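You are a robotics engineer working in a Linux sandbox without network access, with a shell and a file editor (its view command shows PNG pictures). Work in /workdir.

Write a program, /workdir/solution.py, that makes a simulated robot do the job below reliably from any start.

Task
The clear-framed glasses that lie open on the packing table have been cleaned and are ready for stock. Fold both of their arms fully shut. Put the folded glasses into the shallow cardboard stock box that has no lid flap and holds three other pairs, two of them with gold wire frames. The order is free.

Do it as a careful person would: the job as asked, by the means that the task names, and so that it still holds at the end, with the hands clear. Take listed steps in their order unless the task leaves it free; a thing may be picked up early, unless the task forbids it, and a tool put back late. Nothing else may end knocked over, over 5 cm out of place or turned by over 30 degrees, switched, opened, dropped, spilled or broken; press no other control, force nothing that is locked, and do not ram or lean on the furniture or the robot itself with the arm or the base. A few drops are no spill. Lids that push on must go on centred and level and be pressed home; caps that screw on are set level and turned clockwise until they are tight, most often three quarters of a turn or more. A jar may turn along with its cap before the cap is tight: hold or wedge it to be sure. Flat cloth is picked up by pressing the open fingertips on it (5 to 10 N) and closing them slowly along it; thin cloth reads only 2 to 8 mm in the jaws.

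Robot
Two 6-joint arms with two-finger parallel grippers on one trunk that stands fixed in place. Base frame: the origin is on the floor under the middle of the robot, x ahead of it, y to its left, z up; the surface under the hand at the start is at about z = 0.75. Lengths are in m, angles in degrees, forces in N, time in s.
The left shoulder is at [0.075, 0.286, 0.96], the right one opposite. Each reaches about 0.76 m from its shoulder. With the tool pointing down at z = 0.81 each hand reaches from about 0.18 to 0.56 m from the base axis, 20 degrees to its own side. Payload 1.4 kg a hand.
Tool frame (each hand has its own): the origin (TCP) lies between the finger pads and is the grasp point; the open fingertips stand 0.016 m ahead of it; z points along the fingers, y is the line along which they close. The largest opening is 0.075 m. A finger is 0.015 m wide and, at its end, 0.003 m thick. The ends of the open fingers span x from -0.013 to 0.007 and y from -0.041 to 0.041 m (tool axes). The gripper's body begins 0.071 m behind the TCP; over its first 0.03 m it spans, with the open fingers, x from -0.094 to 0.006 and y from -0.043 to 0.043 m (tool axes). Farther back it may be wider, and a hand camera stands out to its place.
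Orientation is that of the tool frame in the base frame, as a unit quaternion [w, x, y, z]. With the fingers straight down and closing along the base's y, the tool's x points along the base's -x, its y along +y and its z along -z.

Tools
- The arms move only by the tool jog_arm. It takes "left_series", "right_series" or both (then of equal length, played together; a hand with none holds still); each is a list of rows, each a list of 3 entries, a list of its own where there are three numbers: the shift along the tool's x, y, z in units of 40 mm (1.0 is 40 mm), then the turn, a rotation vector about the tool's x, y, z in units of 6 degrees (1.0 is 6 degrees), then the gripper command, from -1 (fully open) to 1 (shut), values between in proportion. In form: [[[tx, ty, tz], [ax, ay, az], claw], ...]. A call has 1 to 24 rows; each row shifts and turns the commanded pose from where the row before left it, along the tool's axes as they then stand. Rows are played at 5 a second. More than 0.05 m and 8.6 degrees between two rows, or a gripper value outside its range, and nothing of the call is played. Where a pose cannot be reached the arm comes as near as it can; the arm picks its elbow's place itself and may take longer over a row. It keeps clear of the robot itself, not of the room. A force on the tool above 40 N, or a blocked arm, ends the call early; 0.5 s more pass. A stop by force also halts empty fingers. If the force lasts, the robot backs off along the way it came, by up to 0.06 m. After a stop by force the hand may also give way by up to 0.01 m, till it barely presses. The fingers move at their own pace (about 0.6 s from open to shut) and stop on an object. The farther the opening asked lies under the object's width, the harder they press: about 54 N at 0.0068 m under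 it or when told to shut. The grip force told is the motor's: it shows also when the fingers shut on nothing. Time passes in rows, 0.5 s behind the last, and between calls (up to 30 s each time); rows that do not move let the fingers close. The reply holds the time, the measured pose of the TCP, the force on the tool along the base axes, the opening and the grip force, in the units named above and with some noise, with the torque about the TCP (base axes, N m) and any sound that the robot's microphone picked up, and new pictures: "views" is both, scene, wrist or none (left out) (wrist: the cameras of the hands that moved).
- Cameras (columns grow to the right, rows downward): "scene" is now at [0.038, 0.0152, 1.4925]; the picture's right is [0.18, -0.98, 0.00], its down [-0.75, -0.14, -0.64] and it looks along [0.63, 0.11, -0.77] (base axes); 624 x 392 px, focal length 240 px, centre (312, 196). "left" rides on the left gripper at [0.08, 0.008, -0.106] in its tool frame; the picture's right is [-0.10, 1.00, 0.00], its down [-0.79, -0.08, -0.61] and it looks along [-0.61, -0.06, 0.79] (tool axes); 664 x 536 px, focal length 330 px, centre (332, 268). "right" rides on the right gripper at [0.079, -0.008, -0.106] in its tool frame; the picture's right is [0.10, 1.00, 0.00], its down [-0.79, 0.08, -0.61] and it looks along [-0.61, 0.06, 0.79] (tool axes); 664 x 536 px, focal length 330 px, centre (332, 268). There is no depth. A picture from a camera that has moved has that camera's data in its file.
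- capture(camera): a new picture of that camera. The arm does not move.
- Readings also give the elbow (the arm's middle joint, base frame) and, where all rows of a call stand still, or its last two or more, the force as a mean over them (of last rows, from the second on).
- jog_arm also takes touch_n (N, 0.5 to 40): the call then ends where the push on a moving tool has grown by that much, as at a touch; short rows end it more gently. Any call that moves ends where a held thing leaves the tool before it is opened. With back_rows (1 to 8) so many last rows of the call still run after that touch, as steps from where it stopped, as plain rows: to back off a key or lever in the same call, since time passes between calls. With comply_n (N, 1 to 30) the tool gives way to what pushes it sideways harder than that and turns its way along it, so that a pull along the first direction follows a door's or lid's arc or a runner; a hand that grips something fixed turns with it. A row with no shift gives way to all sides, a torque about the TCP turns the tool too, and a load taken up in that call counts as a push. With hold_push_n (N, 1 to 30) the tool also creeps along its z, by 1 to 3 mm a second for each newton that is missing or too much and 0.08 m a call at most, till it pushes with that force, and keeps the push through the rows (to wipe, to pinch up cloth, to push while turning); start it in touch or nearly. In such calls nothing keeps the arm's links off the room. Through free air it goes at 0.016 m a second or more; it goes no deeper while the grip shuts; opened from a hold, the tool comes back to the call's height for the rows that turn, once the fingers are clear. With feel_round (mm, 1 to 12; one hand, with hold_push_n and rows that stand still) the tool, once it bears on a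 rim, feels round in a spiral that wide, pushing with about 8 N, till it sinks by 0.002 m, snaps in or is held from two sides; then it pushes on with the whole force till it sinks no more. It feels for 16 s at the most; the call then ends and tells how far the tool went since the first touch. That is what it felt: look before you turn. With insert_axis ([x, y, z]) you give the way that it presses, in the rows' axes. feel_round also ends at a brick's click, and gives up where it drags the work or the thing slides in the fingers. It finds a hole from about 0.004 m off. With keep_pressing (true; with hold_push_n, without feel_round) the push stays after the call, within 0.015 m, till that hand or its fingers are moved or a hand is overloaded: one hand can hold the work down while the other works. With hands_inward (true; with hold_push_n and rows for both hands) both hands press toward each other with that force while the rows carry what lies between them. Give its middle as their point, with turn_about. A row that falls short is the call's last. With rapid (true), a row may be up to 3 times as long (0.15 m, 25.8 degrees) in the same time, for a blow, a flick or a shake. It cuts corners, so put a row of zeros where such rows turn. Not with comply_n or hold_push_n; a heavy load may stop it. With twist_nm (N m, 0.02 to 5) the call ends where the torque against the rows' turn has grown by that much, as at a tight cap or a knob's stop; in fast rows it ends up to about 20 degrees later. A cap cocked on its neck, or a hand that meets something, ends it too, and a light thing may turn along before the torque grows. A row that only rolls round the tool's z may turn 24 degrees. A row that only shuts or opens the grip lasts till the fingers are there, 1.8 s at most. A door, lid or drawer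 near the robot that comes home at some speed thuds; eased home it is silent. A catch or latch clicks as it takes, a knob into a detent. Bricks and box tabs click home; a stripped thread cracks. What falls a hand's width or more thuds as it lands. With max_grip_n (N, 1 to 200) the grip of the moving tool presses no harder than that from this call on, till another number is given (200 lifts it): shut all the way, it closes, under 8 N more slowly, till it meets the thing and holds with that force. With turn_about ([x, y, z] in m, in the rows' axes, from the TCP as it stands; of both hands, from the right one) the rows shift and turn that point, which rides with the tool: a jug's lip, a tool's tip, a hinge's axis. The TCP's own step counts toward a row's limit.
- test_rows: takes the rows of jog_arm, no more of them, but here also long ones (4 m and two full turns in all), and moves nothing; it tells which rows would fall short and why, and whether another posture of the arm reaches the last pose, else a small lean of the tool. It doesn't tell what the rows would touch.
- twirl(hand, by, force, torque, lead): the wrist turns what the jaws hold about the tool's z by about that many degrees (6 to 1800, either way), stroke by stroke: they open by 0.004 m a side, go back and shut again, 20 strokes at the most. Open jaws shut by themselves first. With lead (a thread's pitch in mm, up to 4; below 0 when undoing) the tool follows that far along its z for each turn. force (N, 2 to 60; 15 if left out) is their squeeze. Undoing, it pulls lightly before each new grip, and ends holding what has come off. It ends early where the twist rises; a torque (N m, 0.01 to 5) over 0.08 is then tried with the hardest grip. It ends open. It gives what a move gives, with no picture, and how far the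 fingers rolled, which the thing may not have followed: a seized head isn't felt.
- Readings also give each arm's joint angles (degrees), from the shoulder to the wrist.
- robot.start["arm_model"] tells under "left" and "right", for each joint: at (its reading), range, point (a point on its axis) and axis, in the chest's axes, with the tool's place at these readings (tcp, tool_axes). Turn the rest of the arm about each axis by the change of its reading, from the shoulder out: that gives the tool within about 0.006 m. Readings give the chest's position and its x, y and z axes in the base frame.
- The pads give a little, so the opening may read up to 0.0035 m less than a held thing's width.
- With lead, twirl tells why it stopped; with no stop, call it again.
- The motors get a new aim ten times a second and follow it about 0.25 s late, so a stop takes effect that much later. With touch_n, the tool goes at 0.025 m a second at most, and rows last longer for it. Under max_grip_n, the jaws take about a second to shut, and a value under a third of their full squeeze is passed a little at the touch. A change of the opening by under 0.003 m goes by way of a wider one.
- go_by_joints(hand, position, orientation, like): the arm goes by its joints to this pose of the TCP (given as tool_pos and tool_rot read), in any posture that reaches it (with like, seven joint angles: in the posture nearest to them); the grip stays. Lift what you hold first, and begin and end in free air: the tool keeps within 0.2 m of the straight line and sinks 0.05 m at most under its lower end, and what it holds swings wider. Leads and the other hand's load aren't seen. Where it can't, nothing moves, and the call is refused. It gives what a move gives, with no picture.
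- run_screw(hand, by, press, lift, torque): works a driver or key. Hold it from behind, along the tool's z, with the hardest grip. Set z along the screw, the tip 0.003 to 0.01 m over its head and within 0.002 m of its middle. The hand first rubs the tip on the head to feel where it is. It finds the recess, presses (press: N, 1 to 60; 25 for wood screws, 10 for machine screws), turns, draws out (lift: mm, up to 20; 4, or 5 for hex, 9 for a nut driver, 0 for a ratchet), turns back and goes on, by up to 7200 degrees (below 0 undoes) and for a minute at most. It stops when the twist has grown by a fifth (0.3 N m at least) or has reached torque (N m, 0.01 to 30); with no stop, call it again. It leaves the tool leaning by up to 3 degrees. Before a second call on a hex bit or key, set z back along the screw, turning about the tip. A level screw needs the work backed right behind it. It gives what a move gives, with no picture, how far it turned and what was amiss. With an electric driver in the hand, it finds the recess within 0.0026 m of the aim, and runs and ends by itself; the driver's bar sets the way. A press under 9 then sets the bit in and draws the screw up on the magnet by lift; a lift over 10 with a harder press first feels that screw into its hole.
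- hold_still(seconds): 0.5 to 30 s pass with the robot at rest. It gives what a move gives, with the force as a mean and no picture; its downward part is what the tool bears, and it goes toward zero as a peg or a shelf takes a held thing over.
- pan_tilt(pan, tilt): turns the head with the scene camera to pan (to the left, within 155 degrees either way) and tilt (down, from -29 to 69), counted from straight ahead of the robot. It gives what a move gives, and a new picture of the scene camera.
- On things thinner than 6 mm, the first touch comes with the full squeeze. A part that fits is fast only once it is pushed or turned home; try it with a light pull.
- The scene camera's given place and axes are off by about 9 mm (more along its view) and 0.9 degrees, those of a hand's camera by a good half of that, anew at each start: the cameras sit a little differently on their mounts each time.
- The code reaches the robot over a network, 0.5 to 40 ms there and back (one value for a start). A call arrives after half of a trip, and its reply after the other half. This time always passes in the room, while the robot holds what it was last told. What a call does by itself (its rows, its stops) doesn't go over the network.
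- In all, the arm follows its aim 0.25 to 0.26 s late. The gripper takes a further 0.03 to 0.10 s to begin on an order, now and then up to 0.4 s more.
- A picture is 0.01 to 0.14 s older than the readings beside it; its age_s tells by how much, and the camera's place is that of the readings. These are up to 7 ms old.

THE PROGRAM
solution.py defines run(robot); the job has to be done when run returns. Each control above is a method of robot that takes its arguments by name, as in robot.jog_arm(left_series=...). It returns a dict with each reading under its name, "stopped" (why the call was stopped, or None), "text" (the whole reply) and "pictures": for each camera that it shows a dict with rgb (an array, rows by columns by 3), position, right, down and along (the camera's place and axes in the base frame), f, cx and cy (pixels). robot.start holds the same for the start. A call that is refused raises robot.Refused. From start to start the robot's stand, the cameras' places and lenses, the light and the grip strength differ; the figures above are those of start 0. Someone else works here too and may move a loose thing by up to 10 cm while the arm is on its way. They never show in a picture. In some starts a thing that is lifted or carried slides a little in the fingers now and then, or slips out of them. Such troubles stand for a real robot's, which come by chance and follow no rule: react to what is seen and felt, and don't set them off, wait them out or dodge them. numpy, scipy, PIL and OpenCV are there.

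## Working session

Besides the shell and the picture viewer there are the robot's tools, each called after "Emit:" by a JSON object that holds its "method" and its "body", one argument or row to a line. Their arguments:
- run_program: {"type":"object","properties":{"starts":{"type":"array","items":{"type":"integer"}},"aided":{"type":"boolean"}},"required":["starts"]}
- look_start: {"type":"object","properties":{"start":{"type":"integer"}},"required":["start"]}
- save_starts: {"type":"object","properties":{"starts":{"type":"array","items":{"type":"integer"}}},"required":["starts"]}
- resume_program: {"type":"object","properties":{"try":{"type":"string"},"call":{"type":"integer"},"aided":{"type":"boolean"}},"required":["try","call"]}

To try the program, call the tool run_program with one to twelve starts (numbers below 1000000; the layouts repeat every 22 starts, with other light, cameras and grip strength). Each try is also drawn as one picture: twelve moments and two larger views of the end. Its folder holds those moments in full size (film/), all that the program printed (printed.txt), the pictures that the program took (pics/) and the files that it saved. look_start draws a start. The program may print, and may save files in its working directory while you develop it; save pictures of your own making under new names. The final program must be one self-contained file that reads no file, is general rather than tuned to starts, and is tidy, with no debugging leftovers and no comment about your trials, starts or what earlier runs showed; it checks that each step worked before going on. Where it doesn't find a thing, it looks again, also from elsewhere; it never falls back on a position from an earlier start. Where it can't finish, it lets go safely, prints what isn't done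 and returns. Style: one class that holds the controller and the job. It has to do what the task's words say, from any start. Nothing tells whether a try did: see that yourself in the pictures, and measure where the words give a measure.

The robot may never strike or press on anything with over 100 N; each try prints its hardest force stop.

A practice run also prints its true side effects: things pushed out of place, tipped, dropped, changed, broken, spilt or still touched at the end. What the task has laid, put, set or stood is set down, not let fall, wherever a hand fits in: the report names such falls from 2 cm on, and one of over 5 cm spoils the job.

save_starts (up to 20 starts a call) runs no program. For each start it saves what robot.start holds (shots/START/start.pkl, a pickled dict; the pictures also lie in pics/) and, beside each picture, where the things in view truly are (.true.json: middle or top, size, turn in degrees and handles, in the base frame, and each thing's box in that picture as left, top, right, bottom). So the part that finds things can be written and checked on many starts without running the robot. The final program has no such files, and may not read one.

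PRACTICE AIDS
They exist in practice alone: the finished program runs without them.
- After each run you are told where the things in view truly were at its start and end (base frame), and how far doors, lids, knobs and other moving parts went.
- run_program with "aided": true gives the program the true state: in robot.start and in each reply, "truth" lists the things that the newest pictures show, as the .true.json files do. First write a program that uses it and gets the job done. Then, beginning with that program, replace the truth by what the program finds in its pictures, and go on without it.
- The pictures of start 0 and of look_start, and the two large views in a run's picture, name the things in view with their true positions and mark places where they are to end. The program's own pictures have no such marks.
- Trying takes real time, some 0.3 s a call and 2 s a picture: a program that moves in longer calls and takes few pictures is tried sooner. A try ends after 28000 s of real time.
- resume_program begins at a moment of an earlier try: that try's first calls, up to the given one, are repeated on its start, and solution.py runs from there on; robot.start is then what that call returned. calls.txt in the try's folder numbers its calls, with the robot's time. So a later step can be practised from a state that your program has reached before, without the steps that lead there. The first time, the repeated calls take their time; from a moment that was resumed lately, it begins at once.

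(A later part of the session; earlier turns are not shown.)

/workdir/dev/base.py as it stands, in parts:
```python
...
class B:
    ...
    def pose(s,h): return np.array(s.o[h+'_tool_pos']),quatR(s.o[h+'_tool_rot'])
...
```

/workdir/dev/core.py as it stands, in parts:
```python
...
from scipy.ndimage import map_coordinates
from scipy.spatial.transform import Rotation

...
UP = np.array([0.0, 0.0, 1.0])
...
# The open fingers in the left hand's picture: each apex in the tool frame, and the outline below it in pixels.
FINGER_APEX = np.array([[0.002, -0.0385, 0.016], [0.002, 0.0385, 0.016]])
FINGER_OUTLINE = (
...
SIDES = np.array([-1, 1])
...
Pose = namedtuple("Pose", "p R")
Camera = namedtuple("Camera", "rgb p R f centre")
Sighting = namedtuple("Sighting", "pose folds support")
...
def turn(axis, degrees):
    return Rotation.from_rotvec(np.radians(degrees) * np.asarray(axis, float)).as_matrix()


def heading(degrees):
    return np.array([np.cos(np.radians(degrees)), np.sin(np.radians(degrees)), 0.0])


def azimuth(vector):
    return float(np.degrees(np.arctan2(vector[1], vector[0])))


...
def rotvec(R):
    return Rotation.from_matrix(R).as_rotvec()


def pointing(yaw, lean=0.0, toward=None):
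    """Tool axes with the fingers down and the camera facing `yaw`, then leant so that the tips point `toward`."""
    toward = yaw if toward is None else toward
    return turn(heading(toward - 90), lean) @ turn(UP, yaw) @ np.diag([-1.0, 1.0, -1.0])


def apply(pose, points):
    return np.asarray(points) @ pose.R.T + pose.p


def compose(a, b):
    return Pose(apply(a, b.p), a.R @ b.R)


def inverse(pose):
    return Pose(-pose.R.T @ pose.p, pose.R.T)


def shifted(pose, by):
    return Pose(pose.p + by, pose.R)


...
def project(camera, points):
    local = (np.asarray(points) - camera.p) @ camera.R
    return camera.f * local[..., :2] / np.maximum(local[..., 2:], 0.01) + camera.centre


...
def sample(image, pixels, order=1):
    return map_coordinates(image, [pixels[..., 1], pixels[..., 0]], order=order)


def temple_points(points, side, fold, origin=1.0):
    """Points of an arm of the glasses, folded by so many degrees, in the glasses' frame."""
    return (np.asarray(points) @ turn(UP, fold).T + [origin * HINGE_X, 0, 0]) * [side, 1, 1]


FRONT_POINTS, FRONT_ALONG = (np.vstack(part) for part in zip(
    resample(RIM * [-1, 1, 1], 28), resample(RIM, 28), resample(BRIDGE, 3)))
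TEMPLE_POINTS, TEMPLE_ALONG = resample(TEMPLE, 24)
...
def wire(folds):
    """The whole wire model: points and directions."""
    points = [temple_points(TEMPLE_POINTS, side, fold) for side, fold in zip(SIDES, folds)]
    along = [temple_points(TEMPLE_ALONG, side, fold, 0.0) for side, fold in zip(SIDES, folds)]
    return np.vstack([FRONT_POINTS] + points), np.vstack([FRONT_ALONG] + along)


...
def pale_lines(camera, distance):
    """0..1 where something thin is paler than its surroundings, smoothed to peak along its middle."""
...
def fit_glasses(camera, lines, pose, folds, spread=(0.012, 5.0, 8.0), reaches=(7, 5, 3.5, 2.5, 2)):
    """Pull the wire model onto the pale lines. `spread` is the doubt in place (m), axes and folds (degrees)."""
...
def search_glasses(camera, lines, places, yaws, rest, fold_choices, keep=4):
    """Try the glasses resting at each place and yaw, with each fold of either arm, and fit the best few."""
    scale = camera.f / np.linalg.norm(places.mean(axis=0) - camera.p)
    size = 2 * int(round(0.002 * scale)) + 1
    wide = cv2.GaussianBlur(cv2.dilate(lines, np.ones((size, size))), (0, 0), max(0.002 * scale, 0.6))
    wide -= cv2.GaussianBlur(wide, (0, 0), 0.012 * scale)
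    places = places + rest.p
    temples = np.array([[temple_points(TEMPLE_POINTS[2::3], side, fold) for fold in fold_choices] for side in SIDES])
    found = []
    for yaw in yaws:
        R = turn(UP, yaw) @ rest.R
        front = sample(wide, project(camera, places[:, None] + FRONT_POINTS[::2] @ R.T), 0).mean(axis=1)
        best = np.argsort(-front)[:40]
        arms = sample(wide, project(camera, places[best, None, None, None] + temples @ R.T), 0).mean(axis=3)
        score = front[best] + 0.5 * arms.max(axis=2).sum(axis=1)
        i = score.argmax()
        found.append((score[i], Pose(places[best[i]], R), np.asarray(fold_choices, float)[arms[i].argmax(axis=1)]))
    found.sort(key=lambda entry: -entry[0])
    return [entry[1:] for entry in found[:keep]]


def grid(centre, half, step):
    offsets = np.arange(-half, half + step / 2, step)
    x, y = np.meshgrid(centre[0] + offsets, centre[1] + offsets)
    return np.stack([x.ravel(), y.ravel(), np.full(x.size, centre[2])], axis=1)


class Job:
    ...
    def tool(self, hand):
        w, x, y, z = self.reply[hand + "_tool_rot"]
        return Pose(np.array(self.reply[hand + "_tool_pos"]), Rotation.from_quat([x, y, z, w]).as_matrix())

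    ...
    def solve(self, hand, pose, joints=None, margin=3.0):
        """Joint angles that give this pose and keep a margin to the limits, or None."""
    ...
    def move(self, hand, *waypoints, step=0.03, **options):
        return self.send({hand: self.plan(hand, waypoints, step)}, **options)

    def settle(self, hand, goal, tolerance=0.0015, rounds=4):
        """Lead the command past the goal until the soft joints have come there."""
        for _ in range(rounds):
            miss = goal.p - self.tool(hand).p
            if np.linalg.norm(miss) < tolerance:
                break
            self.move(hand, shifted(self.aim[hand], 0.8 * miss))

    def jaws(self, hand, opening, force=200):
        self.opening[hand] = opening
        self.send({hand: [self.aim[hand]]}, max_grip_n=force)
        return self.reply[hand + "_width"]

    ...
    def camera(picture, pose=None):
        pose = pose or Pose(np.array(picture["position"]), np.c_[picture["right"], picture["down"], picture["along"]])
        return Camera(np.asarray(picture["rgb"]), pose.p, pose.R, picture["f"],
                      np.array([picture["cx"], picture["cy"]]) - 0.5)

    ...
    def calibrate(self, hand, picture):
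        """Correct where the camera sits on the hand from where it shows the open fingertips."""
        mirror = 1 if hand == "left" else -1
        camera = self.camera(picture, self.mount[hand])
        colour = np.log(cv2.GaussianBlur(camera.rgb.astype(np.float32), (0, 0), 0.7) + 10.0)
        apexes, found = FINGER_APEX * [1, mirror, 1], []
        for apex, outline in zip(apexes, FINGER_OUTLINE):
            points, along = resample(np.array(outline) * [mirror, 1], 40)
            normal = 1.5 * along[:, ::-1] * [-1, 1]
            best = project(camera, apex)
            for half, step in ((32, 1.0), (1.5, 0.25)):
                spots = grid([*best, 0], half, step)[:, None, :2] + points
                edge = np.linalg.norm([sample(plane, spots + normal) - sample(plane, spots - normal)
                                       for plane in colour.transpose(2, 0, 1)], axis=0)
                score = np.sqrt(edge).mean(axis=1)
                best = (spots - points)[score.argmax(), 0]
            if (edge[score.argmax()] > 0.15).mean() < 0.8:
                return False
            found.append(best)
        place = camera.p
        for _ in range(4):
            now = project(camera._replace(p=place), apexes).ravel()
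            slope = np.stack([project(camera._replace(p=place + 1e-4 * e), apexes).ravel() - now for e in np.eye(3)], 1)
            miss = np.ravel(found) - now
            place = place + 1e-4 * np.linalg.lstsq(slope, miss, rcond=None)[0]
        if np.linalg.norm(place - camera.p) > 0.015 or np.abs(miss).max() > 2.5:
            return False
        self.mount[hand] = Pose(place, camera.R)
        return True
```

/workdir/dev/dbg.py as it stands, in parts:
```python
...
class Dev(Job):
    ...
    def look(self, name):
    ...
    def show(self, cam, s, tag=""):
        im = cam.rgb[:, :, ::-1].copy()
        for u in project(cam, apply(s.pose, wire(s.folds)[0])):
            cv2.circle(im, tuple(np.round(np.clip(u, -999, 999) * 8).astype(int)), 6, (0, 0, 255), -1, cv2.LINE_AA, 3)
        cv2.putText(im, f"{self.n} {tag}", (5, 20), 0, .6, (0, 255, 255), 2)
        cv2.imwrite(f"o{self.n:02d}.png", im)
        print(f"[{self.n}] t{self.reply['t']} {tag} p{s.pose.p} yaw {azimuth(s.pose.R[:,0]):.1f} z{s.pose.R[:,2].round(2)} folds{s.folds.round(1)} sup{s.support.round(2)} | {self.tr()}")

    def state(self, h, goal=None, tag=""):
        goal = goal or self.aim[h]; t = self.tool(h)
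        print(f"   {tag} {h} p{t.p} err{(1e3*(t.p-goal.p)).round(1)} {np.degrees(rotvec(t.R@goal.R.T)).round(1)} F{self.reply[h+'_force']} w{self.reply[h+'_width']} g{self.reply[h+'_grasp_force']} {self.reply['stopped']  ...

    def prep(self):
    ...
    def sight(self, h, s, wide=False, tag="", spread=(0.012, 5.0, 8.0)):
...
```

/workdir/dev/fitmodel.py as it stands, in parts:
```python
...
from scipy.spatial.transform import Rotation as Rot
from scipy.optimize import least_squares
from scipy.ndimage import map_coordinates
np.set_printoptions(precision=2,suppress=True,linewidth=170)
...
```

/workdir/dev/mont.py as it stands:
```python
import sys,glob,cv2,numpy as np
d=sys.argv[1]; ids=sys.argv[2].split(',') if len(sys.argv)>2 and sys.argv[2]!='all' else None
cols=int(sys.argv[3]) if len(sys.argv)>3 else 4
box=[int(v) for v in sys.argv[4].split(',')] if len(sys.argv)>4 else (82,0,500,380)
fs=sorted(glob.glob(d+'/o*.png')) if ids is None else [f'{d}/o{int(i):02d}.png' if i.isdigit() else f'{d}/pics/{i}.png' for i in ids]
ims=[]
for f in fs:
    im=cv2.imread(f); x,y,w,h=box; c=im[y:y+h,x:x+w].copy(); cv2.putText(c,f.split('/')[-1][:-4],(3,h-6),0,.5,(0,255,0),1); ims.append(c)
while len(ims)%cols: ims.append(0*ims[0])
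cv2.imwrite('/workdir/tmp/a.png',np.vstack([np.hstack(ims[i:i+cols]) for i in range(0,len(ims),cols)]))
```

```bash
cd /workdir; head -20 runs/006_start2/printed.txt; python3 dev/mont.py runs/006_start2 2,3,4,5,6,7,9,10
```

```text
calib [False, True] [array([ 0.0795,  0.0077, -0.106 ]), array([ 0.0777,  0.0002, -0.1048])]
calib [False, True] [array([ 0.0795,  0.0077, -0.106 ]), array([ 0.078, -0.   , -0.105])]
calib [False, False] [array([ 0.0795,  0.0077, -0.106 ]), array([ 0.078, -0.   , -0.105])]
[1] t5.6 scene p[ 0.492  -0.0834  0.7602] yaw 49.1 z[-0.07  0.05  1.  ] folds[4.  0.4] sup[1. 1. 1.] | G[0.498, -0.089, 0.773] y-129.0 t84 l=4.0 r=0.5
[2] t13.2 left  p[ 0.4981 -0.0843  0.7524] yaw 49.0 z[-0.05 -0.    1.  ] folds[4.  1.9] sup[1. 1. 1.] | G[0.498, -0.089, 0.773] y-129.0 t84 l=4.0 r=0.5
    left p[0.4691 0.0514 0.8148] err[-0.8 -1.2  5. ] [-0.2 -0.4  0.4] F[-4.2, 1.2, 2.0] w0.0 g0.0 
    left p[0.4707 0.0524 0.8126] err[ 0.8 -0.2  2.8] [-0.2 -0.5  0.2] F[-0.8, -1.1, 2.1] w0.0 g0.2 
    left p[0.4708 0.0518 0.8095] err[ 0.9 -0.8 -0.3] [-0.1 -0.4  0.4] F[0.4, -1.0, 1.9] w0.0 g0.0 
    left p[0.4704 0.0522 0.8089] err[ 0.5 -0.4 -0.9] [-0.1 -0.4  0.4] F[0.4, -1.3, 0.6] w0.0 g0.0 
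[3] t23.9 left  p[ 0.4967 -0.0875  0.7487] yaw 50.5 z[-0.05 -0.01  1.  ] folds[5.4 0.3] sup[0.81 1.   0.88] | G[0.498, -0.089, 0.773] y-129.0 t84 l=4.0 r=0.5
    left p[0.4674 0.0493 0.7934] err[ 3.  -0.3  6.1] [-0.7 -0.4 -0.4] F[0.7, 0.1, 2.1] w0.0 g0.0 
    left p[0.4636 0.0482 0.7893] err[-0.8 -1.4  2. ] [-0.6 -0.3 -0.5] F[0.6, 0.1, 2.1] w0.0 g0.0 
    left p[0.4647 0.0496 0.7875] err[ 0.3 -0.   0.2] [-0.7 -0.4 -0.4] F[-2.8, 1.4, 2.2] w0.0 g0.1 
    left p[0.4647 0.0496 0.7875] err[ 0.3 -0.   0.2] [-0.7 -0.4 -0.4] F[-2.8, 1.4, 2.2] w0.0 g0.1 
[4] t27.4 left  p[ 0.4966 -0.09    0.7481] yaw 49.9 z[-0.05 -0.01  1.  ] folds[4.9 0.8] sup[0.71 0.96 0.62] | G[0.498, -0.089, 0.773] y-129.0 t84 l=4.0 r=0.5
    left p[0.4641 0.0487 0.7719] err[-1.3 -0.   0.6] [0.  0.3 0.1] F[-4.7, 2.8, 1.8] w0.0 g0.0 
    left p[0.4559 0.0327 0.7726] err[ 4.3 -2.2  1.9] [-0.2 -0.1 -0.1] F[0.5, 1.2, 0.7] w0.0 g0.0 
[5] t31.9 left  p[ 0.4953 -0.0885  0.7502] yaw 51.2 z[-0.06  0.01  1.  ] folds[3.5 0. ] sup[0.51 0.96 0.  ] | G[0.498, -0.089, 0.773] y-129.0 t84 l=4.1 r=3.0
    left p[0.4384 0.0091 0.7718] err[ 2.6 -1.2  2.4] [-0.3 -0.1 -0.2] F[-0.8, 1.8, -0.3] w0.0 g0.1 
[6] t34.7 left  p[ 0.4982 -0.0947  0.7493] yaw 56.4 z[-0.06 -0.01  1.  ] folds[-3.7 13.9] sup[0.12 0.67 0.88] | G[0.501, -0.094, 0.773] y-116.0 t84 l=4.1 r=5.5
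```

View /workdir/tmp/a.png

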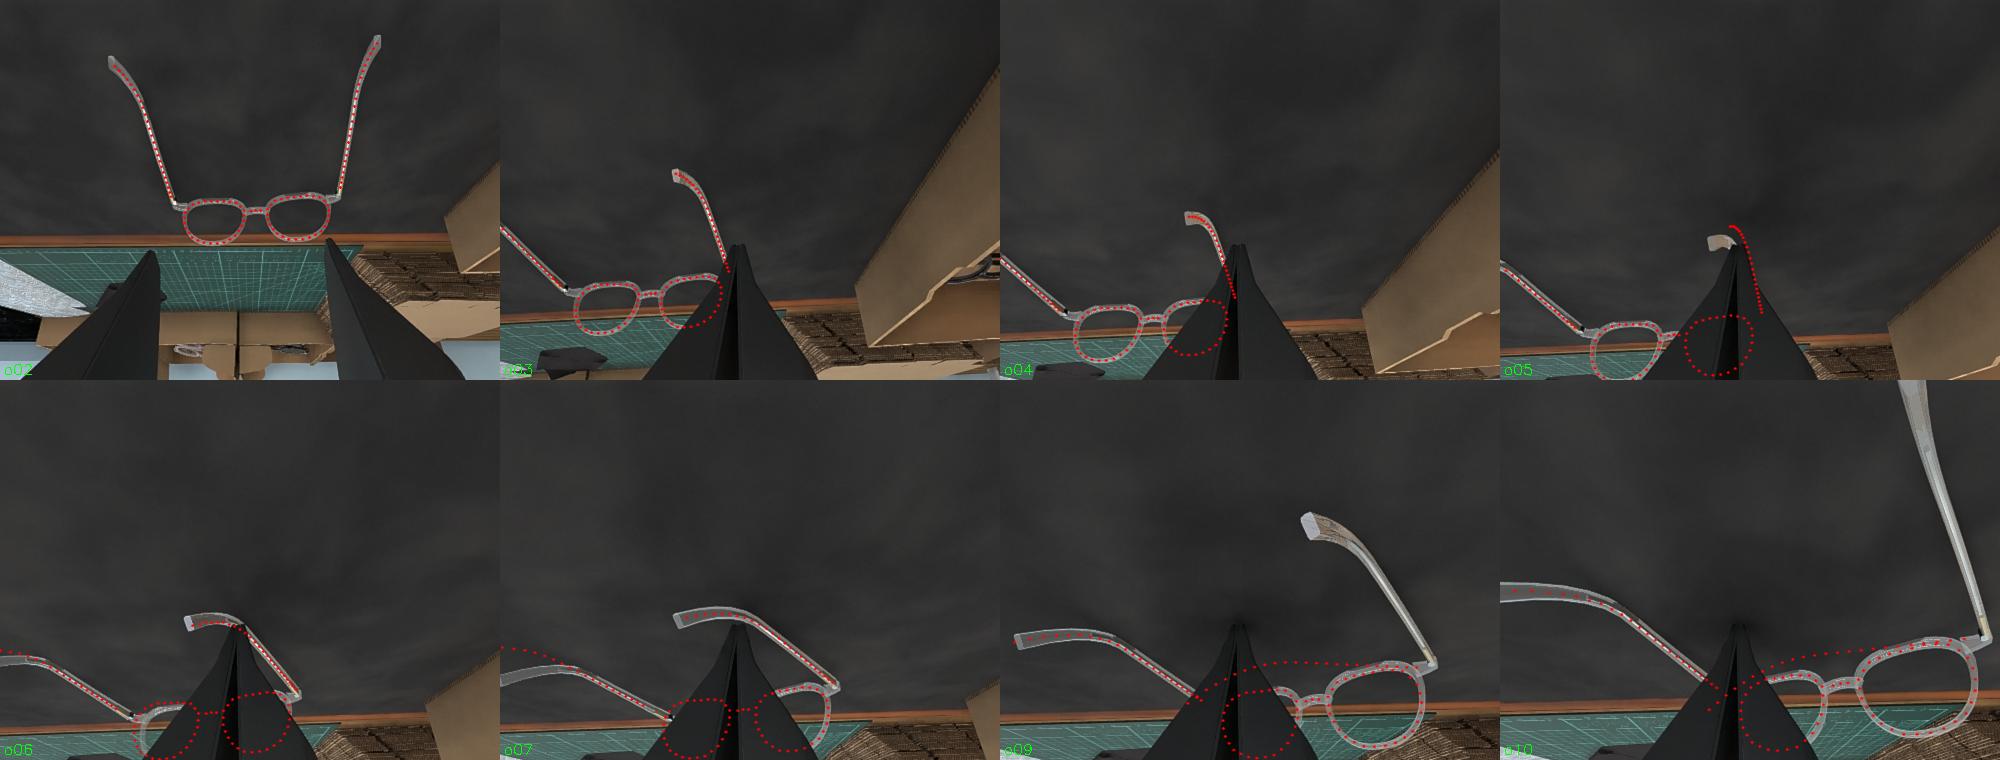

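```bash
cd /workdir
python3 - <<'EOF'
import sys,cv2,glob,json; sys.path.insert(0,'dev')
from core import *
fs=sorted(glob.glob('runs/006_start2/pics/0*_left.png'))[1:4]+sorted(glob.glob('runs/006_start2/pics/0*_right.png'))[1:4]
ims=[cv2.imread(f)[170:330,170:500] for f in fs]
cv2.imwrite('tmp/b.png',np.vstack([np.hstack(ims[:3]),np.hstack(ims[3:])]))
EOF
cat > dev/e4.py <<'EOF'


def run(robot):
    j = Dev(robot)
    L = Pose(np.array([.42, .06, 1.05]), pointing(-90, 90)); 
    j.move("left", Pose(np.array([.42, .2, 1.05]), pointing(-45, 20)), Pose(np.array([.42, .12, 1.05]), pointing(-90, 62)))
    j.move("right", Pose(np.array([.40, -.06, 1.0]), pointing(0, 0)))
    j.jaws("right", 0.0, 10); j.look("left")
    j.move("right", Pose(np.array([.42, -.06, 1.0]), pointing(-85, 0)));j.look("left")
    j.move("right", Pose(np.array([.42, -.09, 1.0]), pointing(0, 0)), Pose(np.array([.42, -.06, 1.0]), pointing(90, 0)));j.look("left")
    j.jaws("right", 0.075); j.look("left")
EOF
cat dev/core.py dev/dbg.py dev/e4.py > solution.py
```

```text
(no output)
```

View /workdir/tmp/b.png

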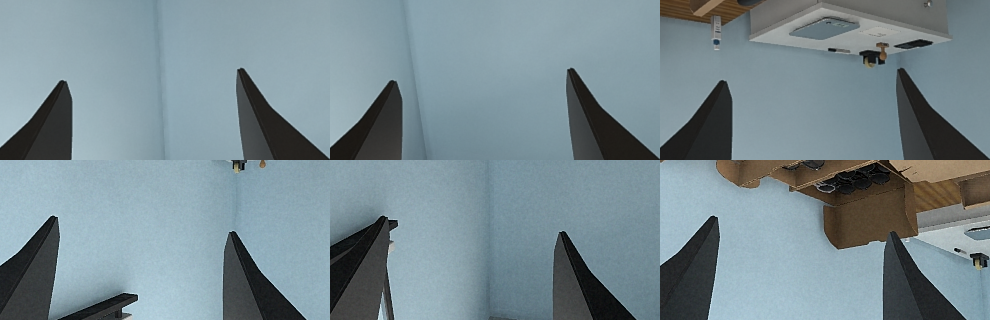

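Emit:
{"method": "run_program", "body": {
  "starts": [17],
  "aided": true
}}

```text
start 17: the program crashed; ended at 4 s after 1 calls; force stops 0; side effects: none; picture: runs/007_start17/film.png
truly, at the start (base frame, m): right temple arm middle [0.559, 0.003, 0.758], turned to 0.5 degrees (shut 88.0, open 0.0); left temple arm middle [0.477, -0.093, 0.757], turned to 4.0 degrees (shut 85.0, open 0.0); clear glasses middle [0.568, -0.089, 0.773], turned -130.0 degrees
truly, at the end (base frame, m): right temple arm middle [0.559, 0.003, 0.758], turned to 0.5 degrees (shut 88.0, open 0.0); left temple arm middle [0.477, -0.093, 0.757], turned to 4.0 degrees (shut 85.0, open 0.0); clear glasses middle [0.568, -0.089, 0.773], turned -130.0 degrees; left stock box top [0.694, 0.156, 0.753], turned -135.0 degrees; gold wire glasses middle [0.636, 0.214, 0.766], turned -133.0 degrees; left temple arm middle [0.64, 0.204, 0.755], turned to 85.0 degrees (shut 85.0, open 0.0); right temple arm middle [0.647, 0.212, 0.761], turned to 87.6 degrees (shut 88.0, open 0.0); gold pilot sunglasses middle [0.686, 0.165, 0.766], turned -137.0 degrees; left stock box middle [0.694, 0.156, 0.779], turned -135.0 degrees; brown oval glasses middle [0.735, 0.115, 0.766], turned -135.0 degrees
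truly, parts that move: right temple arm turns from 88 (shut) to 0 (open) degrees: 0.5 at the start, 0.5 to 0.5 on the way, 0.5 at the end; left temple arm turns from 85 (shut) to 0 (open) degrees: 4 at the start, 4 to 4 on the way, 4 at the end; right temple arm turns from 88 (shut) to 0 (open) degrees: 0.5 at the start, 0.5 to 0.5 on the way, 0.5 at the end; left temple arm turns from 85 (shut) to 0 (open) degrees: 4 at the start, 4 to 4 on the way, 4 at the end; left temple arm turns from 85 (shut) to 0 (open) degrees: 85 at the start, 85 to 85 on the way, 85 at the end; right temple arm turns from 88 (shut) to 0 (open) degrees: 87.6 at the start, 87.6 to 87.6 on the way, 87.6 at the end
Traceback (most recent call last):
  File "solution.py", line 436, in run
    j.move("right", Pose(np.array([.40, -.06, 1.0]), pointing(0, 0)))
    ~~~~~~^^^^^^^^^^^^^^^^^^^^^^^^^^^^^^^^^^^^^^^^^^^^^^^^^^^^^^^^^^^
  File "solution.py", line 305, in move
    return self.send({hand: self.plan(hand, waypoints, step)}, **options)
                            ~~~~~~~~~^^^^^^^^^^^^^^^^^^^^^^^
  File "solution.py", line 281, in plan
    raise Trouble(f"the {hand} hand cannot reach {np.round(pose.p, 3)}")
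<run_path>.Trouble: the right hand cannot reach [ 0.356 -0.089  1.   ]
```

```bash
cd /workdir; python3 - <<'EOF'
s=open('dev/core.py').read()
a=s.index("        place = camera.p\n"); b=s.index("        return True\n",a)
s=s[:a]+'''
        def mounted(x):
            return camera._replace(p=camera.p + 1e-3 * x[:3], R=camera.R @ turn(UP, x[3]))

        fit = least_squares(lambda x: (project(mounted(x), apexes) - found).ravel(), np.zeros(4)).x
        if np.linalg.norm(fit[:3]) > 18 or abs(fit[3]) > 3:
            return False
        self.mount[hand] = Pose(mounted(fit).p, mounted(fit).R)
'''+s[b:]
s=s.replace("from scipy.spatial","from scipy.optimize import least_squares\nfrom scipy.spatial")
open('dev/core.py','w').write(s)
EOF
cat > dev/mock.py <<'EOF'
import sys,pickle; sys.path.insert(0,'/workdir/dev')
from core import *
np.set_printoptions(precision=3,suppress=True,linewidth=170)
class _R: pass
def mock(s=0):
    r=_R(); r.start=pickle.load(open(f'/workdir/shots/{s}/start.pkl','rb')); return Job(r)
EOF
python3 - <<'EOF'
import sys; sys.path.insert(0,'dev')
from mock import *
j=mock(17)
for h,p,R in [('left',(.40,.14,.97),pointing(-90,75)),('left',(.40,.16,.97),pointing(-60,40)),('right',(.36,-.04,.88),pointing(0)),('right',(.36,-.04,.88),pointing(-60)),('right',(.36,-.06,.88),pointing(90))]:
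    print(h,j.solve(h,Pose(np.array(p),R)))
# apex offset from run 004
L=pickle.load(open('runs/004_start2/log.pkl','rb'))
EOF
cat > dev/e4.py <<'EOF'


def run(robot):
    j = Dev(robot)
    j.move("left", Pose(np.array([.36, .25, 1.05]), pointing(0, 62)))
    print(j.calibrate("left", robot.capture(camera="left")["pictures"]["left"]), j.mount["left"])
    for w in (.055, .035, .015):
        j.jaws("left", w); j.look("left")
    j.jaws("left", .075)
    j.move("left", Pose(np.array([.40, .16, .97]), pointing(-60, 40)), Pose(np.array([.40, .12, .97]), pointing(-90, 75)))
    j.move("right", Pose(np.array([.30, -.12, .92]), pointing(0, 0)), Pose(np.array([.37, -.04, .88]), pointing(0, 0)))
    j.jaws("right", 0.0, 10); j.look("left")
    j.move("right", Pose(np.array([.40, -.04, .88]), pointing(90, 0)));j.look("left")
    j.jaws("right", 0.075); j.look("left")
EOF
cat dev/core.py dev/dbg.py dev/e4.py > solution.py
```

```text
left [  1.823  16.106 107.204  49.885  15.105 -82.959]
left [ 14.195   1.095 110.49   38.053  62.556 -38.208]
right [37.115 38.184 76.35  65.464 89.997 37.121]
right [34.602 29.143 90.787 60.071 89.994 94.599]
right [ 43.468  34.003  83.167  62.837  89.998 -46.525]
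```

Emit:
{"method": "run_program", "body": {
  "starts": [17],
  "aided": true
}}

```text
start 17: the program ran to its end; ended at 27 s after 23 calls; force stops 0; side effects: none; picture: runs/008_start17/film.png
truly, at the start (base frame, m): right temple arm middle [0.559, 0.003, 0.758], turned to 0.5 degrees (shut 88.0, open 0.0); left temple arm middle [0.477, -0.093, 0.757], turned to 4.0 degrees (shut 85.0, open 0.0); clear glasses middle [0.568, -0.089, 0.773], turned -130.0 degrees
truly, at the end (base frame, m): right temple arm middle [0.559, 0.003, 0.758], turned to 0.5 degrees (shut 88.0, open 0.0); left temple arm middle [0.477, -0.093, 0.757], turned to 4.0 degrees (shut 85.0, open 0.0); clear glasses middle [0.568, -0.089, 0.773], turned -130.0 degrees; left stock box top [0.694, 0.156, 0.753], turned -135.0 degrees; gold pilot sunglasses middle [0.686, 0.165, 0.766], turned -137.0 degrees; left stock box middle [0.694, 0.156, 0.779], turned -135.0 degrees; left temple arm middle [0.69, 0.154, 0.755], turned to 85.0 degrees (shut 85.0, open 0.0); right temple arm middle [0.697, 0.161, 0.761], turned to 87.6 degrees (shut 88.0, open 0.0); brown oval glasses middle [0.735, 0.115, 0.766], turned -135.0 degrees; corner tab middle [0.785, -0.051, 0.807], turned to 5.0 degrees (shut 0.0, open 90.0); cutting mat middle [0.668, -0.335, 0.751], turned -135.0 degrees; box near end wall middle [0.822, -0.021, 0.806], turned to 3.0 degrees (shut 0.0, open 90.0); clear plastic bag middle [0.477, -0.458, 0.753], its own corners [[0.426, -0.358, 0.755], [0.368, -0.429, 0.751], [0.531, -0.562, 0.751], [0.589, -0.491, 0.755]], 100% lying open
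truly, parts that move: right temple arm turns from 88 (shut) to 0 (open) degrees: 0.5 at the start, 0.5 to 0.5 on the way, 0.5 at the end; left temple arm turns from 85 (shut) to 0 (open) degrees: 4 at the start, 4 to 4 on the way, 4 at the end; right temple arm turns from 88 (shut) to 0 (open) degrees: 0.5 at the start, 0.5 to 0.5 on the way, 0.5 at the end; left temple arm turns from 85 (shut) to 0 (open) degrees: 4 at the start, 4 to 4 on the way, 4 at the end; right temple arm turns from 88 (shut) to 0 (open) degrees: 87.6 at the start, 87.6 to 87.6 on the way, 87.6 at the end; left temple arm turns from 85 (shut) to 0 (open) degrees: 85 at the start, 85 to 85 on the way, 85 at the end; left temple arm turns from 85 (shut) to 0 (open) degrees: 85 at the start, 85 to 85 on the way, 85 at the end; left temple arm turns from 85 (shut) to 0 (open) degrees: 85 at the start, 85 to 85 on the way, 85 at the end
False Pose(p=array([ 0.0795,  0.0077, -0.106 ]), R=array([[-0.0973, -0.7871, -0.6091],
       [ 0.9953, -0.0769, -0.0597],
       [ 0.0002, -0.612 ,  0.7909]]))
```

```bash
cd /workdir; python3 - <<'EOF'
import sys; sys.path.insert(0,'dev')
from mock import *
ims=[]
for i in range(1,7):
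    n,c,r,t=pickle.load(open(f'runs/008_start17/v{i:02d}.pkl','rb')); cam=Camera(*c); im=cam.rgb[:,:,::-1].copy()
    if i>3:
        im=np.clip(255*(im/255.)**.6,0,255).astype('u1')
        w,x,y,z=r['right_tool_rot'];T=Pose(np.array(r['right_tool_pos']),Rotation.from_quat([x,y,z,w]).as_matrix())
        for a in np.arange(-.1,.101,.02):
            for b in np.arange(-.16,.021,.02):
                u=project(cam,apply(T,[a,0,b] if i==4 else [0,a,b])); cv2.circle(im,tuple(u.round().astype(int)),2 if abs(a)+abs(b)>1e-6 else 4,(0,0,255),-1)
    ims.append(im)
cv2.imwrite('tmp/a.png',np.vstack([np.hstack(ims[:3])[170:330],np.hstack(ims[3:])]))
EOF
```

```text
(no output)
```

View /workdir/tmp/a.png

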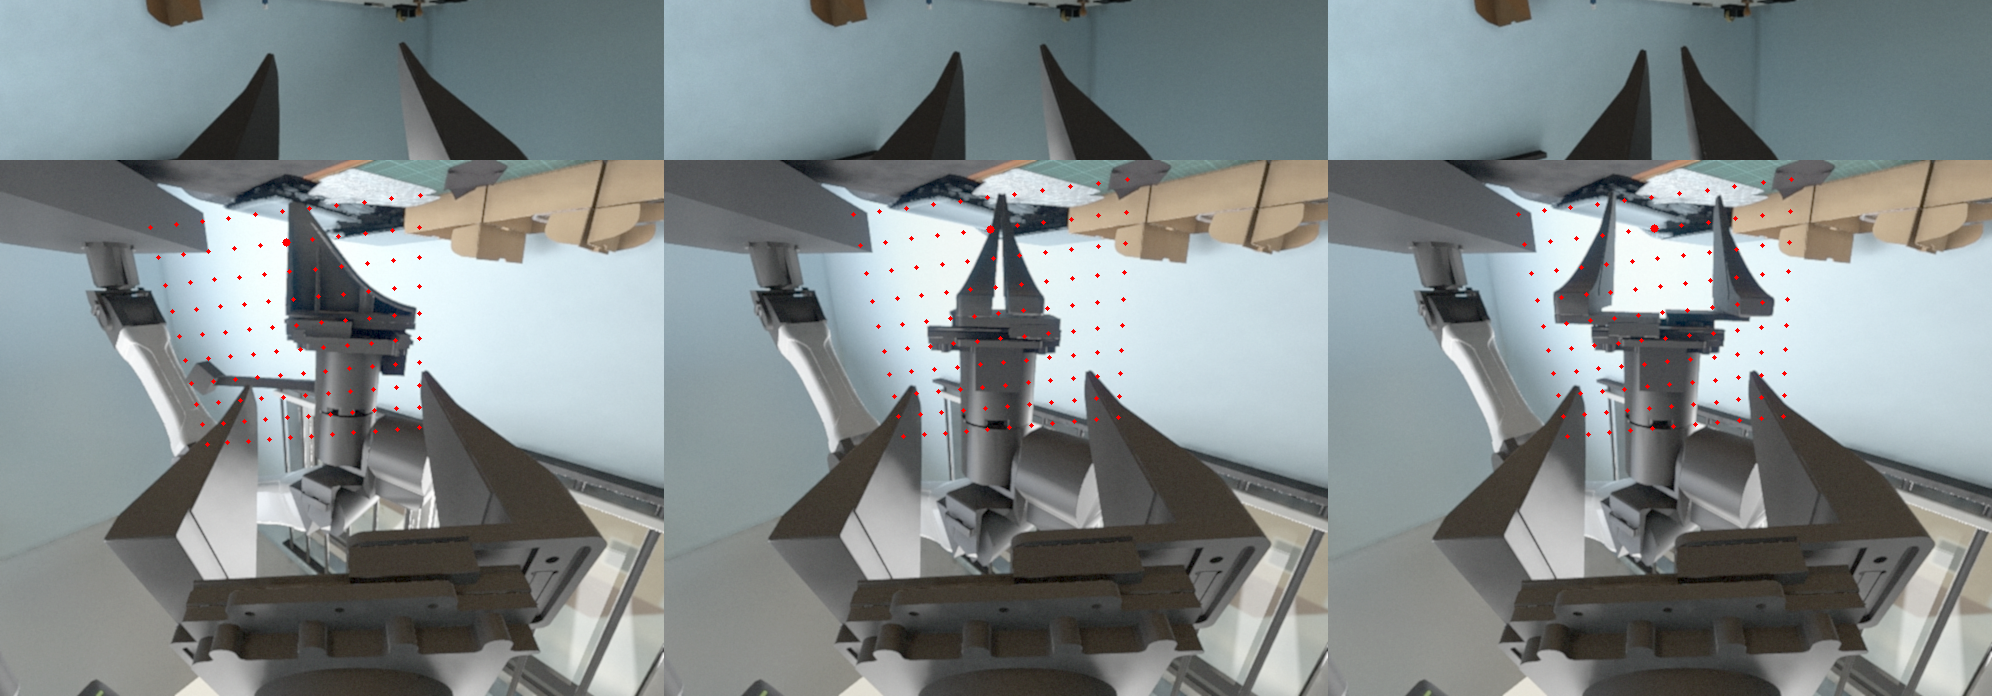

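```bash
cd /workdir; python3 - <<'EOF'
import sys; sys.path.insert(0,'dev')
from mock import *
ims=[]
for i in range(4,7):
    n,c,r,t=pickle.load(open(f'runs/008_start17/v{i:02d}.pkl','rb')); cam=Camera(*c)
    w,x,y,z=r['right_tool_rot'];T=Pose(np.array(r['right_tool_pos']),Rotation.from_quat([x,y,z,w]).as_matrix())
    a,b=np.meshgrid(np.linspace(.11,-.11,551),np.linspace(.03,-.14,426))
    u=project(cam,apply(T,np.stack([a,0*a,b] if i==4 else [0*a,a,b],-1))).astype('f4')
    im=cv2.remap(cam.rgb[:,:,::-1],u[...,0],u[...,1],cv2.INTER_CUBIC); im=np.clip(255*(im/255.)**.5,0,255).astype('u1')
    for k in range(0,551,25):
        for l in range(0,426,25): cv2.circle(im,(k,l),1 if (k,l)!=(275,75) else 4,(0,0,255),-1)
    ims.append(im)
cv2.imwrite('tmp/a.png',np.hstack(ims))
# apex spacing against opening
P=[]
for i in range(1,4):
    n,c,r,t=pickle.load(open(f'runs/008_start17/v{i:02d}.pkl','rb')); g=cv2.resize(c[0][200:260,230:430,2].astype('f4'),None,fx=8,fy=8)
    m=(g<(np.median(g[:40])+30)/2).astype('u1'); n,lab=cv2.connectedComponents(m); q=[]
    for k in range(1,n):
        if (lab==k).sum()>3000:
            top=np.where((lab==k).any(1))[0][0]; q.append((np.where(lab[top+8]==k)[0].mean()/8,top/8))
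    P.append((r['left_width'],np.linalg.norm(np.subtract(*q))))
P=np.array(P);f=np.polyfit(P[:,0],P[:,1],1);print(P,f,'offset',f[1]/f[0]/2,'dist',330.1/f[0])
EOF
```

```text
[[  0.055 133.02 ]
 [  0.035  87.469]
 [  0.015  41.856]] [2284.812    7.556] offset 0.0016535284739781053 dist 0.14447577106984877
```

View /workdir/tmp/a.png

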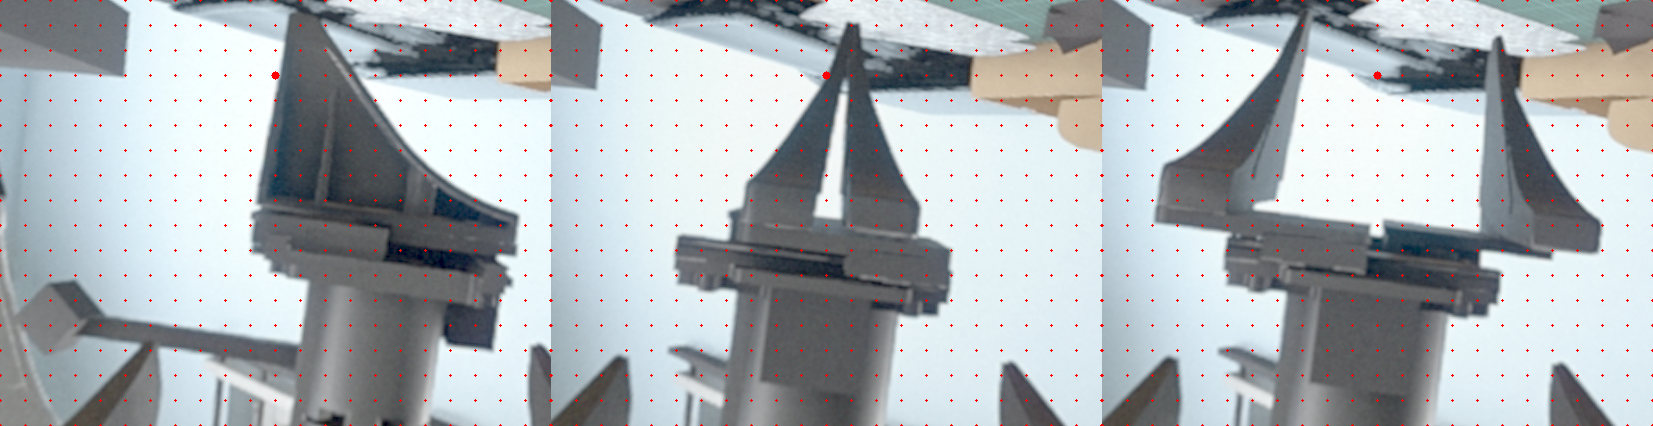

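```bash
cd /workdir
python3 - <<'EOF'
s=open('dev/core.py').read()
s=s.replace("[[0.002, -0.0385, 0.016], [0.002, 0.0385, 0.016]]","[[0.0065, -0.0391, 0.016], [0.0065, 0.0391, 0.016]]")
s=s.replace("(edge[score.argmax()] > 0.15).mean() < 0.8","(edge[score.argmax()] > 0.15).mean() < 0.7")
s=s.replace('''def grid(centre''','''def track_glasses(camera, pose, folds, slack, spread=(0.012, 5.0, 8.0)):
    """Find the glasses within `slack` of where they are thought to be, with the arms at any fold."""
    distance = np.linalg.norm(pose.p - camera.p)
    lines = pale_lines(camera, distance)
    wide = line_evidence(lines, camera.f / distance)
    ray = (pose.p - camera.p) / distance
    across = np.linalg.svd(ray[None])[2][1:]
    shifts = grid(np.zeros(3), slack, 0.002)[:, :2] @ across
    choices = np.arange(0.0, 91.0, 3.0)
    temples = np.array([[temple_points(TEMPLE_POINTS[1::2], side, fold) for fold in choices] for side in SIDES])
    doubt = 0.04 * np.minimum(((choices - np.asarray(folds)[:, None]) / spread[2]) ** 2, 4.0)
    found = []
    for depth in (-slack / 2, 0, slack / 2):
        for roll in (-4, 0, 4):
            R, places = turn(ray, roll) @ pose.R, pose.p + depth * ray + shifts
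            front = sample(wide, project(camera, places[:, None] + FRONT_POINTS @ R.T), 0).mean(axis=1)
            best = np.argsort(-front)[:100]
            arms = sample(wide, project(camera, places[best, None, None, None] + temples @ R.T), 0).mean(axis=3) - doubt
            score = front[best] + 0.5 * arms.max(axis=2).sum(axis=1)
            i = score.argmax()
            found.append((score[i], Pose(places[best[i]], R), choices[arms[i].argmax(axis=1)]))
    found.sort(key=lambda entry: -entry[0])
    starts = [(pose, folds)] + [entry[1:] for entry in found[:3]]
    fits = [fit_glasses(camera, lines, *start, spread) for start in starts]
    best = max(fits, key=lambda fit: sample(lines, project(camera, apply(fit.pose, wire(fit.folds)[0]))).mean())
    return fit_glasses(camera, lines, best.pose, best.folds, spread, (3, 2, 2))


def line_evidence(lines, scale):
    """The pale lines made wider, and counted against clutter, for coarse searches."""
    size = 2 * int(round(0.001 * scale + 0.3)) + 1
    wide = cv2.GaussianBlur(cv2.dilate(lines, np.ones((size, size))), (0, 0), max(0.002 * scale, 0.6))
    return wide - cv2.GaussianBlur(wide, (0, 0), 0.012 * scale)


def grid(centre''')
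a=s.index("    scale = camera.f / np.linalg.norm(places.mean"); b=s.index("    places = places + rest.p")
s=s[:a]+"    wide = line_evidence(lines, camera.f / np.linalg.norm(places.mean(axis=0) - camera.p))\n"+s[b:]
open('dev/core.py','w').write(s)
s=open('dev/dbg.py').read()
s+='''
    def track(self, h, s, slack=.012, tag="", spread=(0.012, 5.0, 8.0)):
        cam = self.look(h); s = track_glasses(cam, s.pose, s.folds, slack, spread); self.show(cam, s, h + " " + tag)
        return s

    def go(self, h, g, step=.02, tol=.0015):
        self.move(h, g, step=step); self.settle(h, g, tol); self.state(h, g)
'''
open('dev/dbg.py','w').write(s)
EOF
cat > dev/e5.py <<'EOF'


TIP = np.array([.001, 0, .016])
def tip_at(point, R): return Pose(np.asarray(point) - R @ TIP, R)

def run(robot):
    j = Dev(robot); s = j.prep()
    Rg = pointing(0, 15)
    j.opening["right"] = .04
    j.move("right", Pose(np.array([.40, -.25, 1.0]), pointing(20, 30)), compose(s.pose, tip_at([.03, .02, .10], Rg)))
    s = j.sight("right", s, True)
    j.opening["right"] = .028
    for z in (.05, .018):
        j.go("right", compose(s.pose, tip_at([0, -.0103, z], Rg)))
        s = j.track("right", s)
    j.go("right", compose(s.pose, tip_at([0, -.0103, -.001], Rg)), .008)
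    s = j.track("right", s)
    print("rel", compose(inverse(s.pose), j.tool("right")).p + s.pose.R.T @ j.tool("right").R @ TIP)
    j.jaws("right", 0, 15); j.state("right")
    s = j.track("right", s, .006)
    held = compose(inverse(j.tool("right")), s.pose)
    print("rel", apply(inverse(held), TIP), np.degrees(rotvec(held.R.T @ Rg.T)))
    sh = np.array([.06, .3, s.pose.p[2]]); az = azimuth(s.pose.p - sh)
    W = sh + .55 * heading(az) + [0, 0, .012]
    R = turn(heading(az + 90), 5.8 + 18) @ turn(UP, az + 90 - azimuth(s.pose.R[:, 0])) @ s.pose.R
    j.move("right", shifted(j.aim["right"], [0, 0, .015]), step=.01)
    j.go("right", compose(Pose(W, R), inverse(held)), .015)
    s = j.track("right", s._replace(pose=compose(j.tool("right"), held)), .006)
    Rp = pointing(0, 48, -90)
    sl = s._replace(pose=Pose(np.array([*W[:2], .7705]), turn(UP, az + 90) @ turn([1, 0, 0], 18)))
    j.opening["left"] = 0
    j.move("left", Pose(np.array([.36, .22, 1.0]), pointing(20, 30, -20)), compose(sl.pose, Pose(np.array([.06, .16, .07]), Rp)), max_grip_n=10)
    sl = j.track("left", sl, .036)
    def push(side, fold, z=.004):
        n = temple_points([-1, 0, 0], side, fold, 0.0)
        h = max(n[0] * .015, -n[0] * .007) + abs(n[1]) * .008 + .0015
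        return Pose(temple_points([0, .097, z], side, fold) - n * h, Rp)
    for side in (1, -1):
        k = (side + 1) // 2
        j.go("left", compose(sl.pose, push(side, -10, .055)))
        sl = j.track("left", sl)
        j.go("left", compose(sl.pose, push(side, -10)), .01)
        sl = j.track("left", sl)
        for a, b in ((-5, 30), (35, 55), (60, 70)):
            P = [compose(sl.pose, push(side, f)) for f in range(a, b + 1, 5)]
            j.move("left", *P, step=.01); j.settle("left", P[-1]); j.state("left", P[-1])
            f = sl.folds.copy(); f[k] = b
            sl = j.track("left", sl._replace(folds=f), .008)
            s = j.track("right", Sighting(compose(j.tool("right"), held), f, 0), .004, spread=(.003, 3, 8))
        p = push(side, 70)
        j.move("left", compose(sl.pose, shifted(p, [0, .02, 0])), compose(sl.pose, shifted(p, [0, .06, .055])), step=.015)
    sl = j.track("left", sl)
    j.look("scene")
EOF
cat dev/core.py dev/dbg.py dev/e5.py > solution.py
```

```text
(no output)
```

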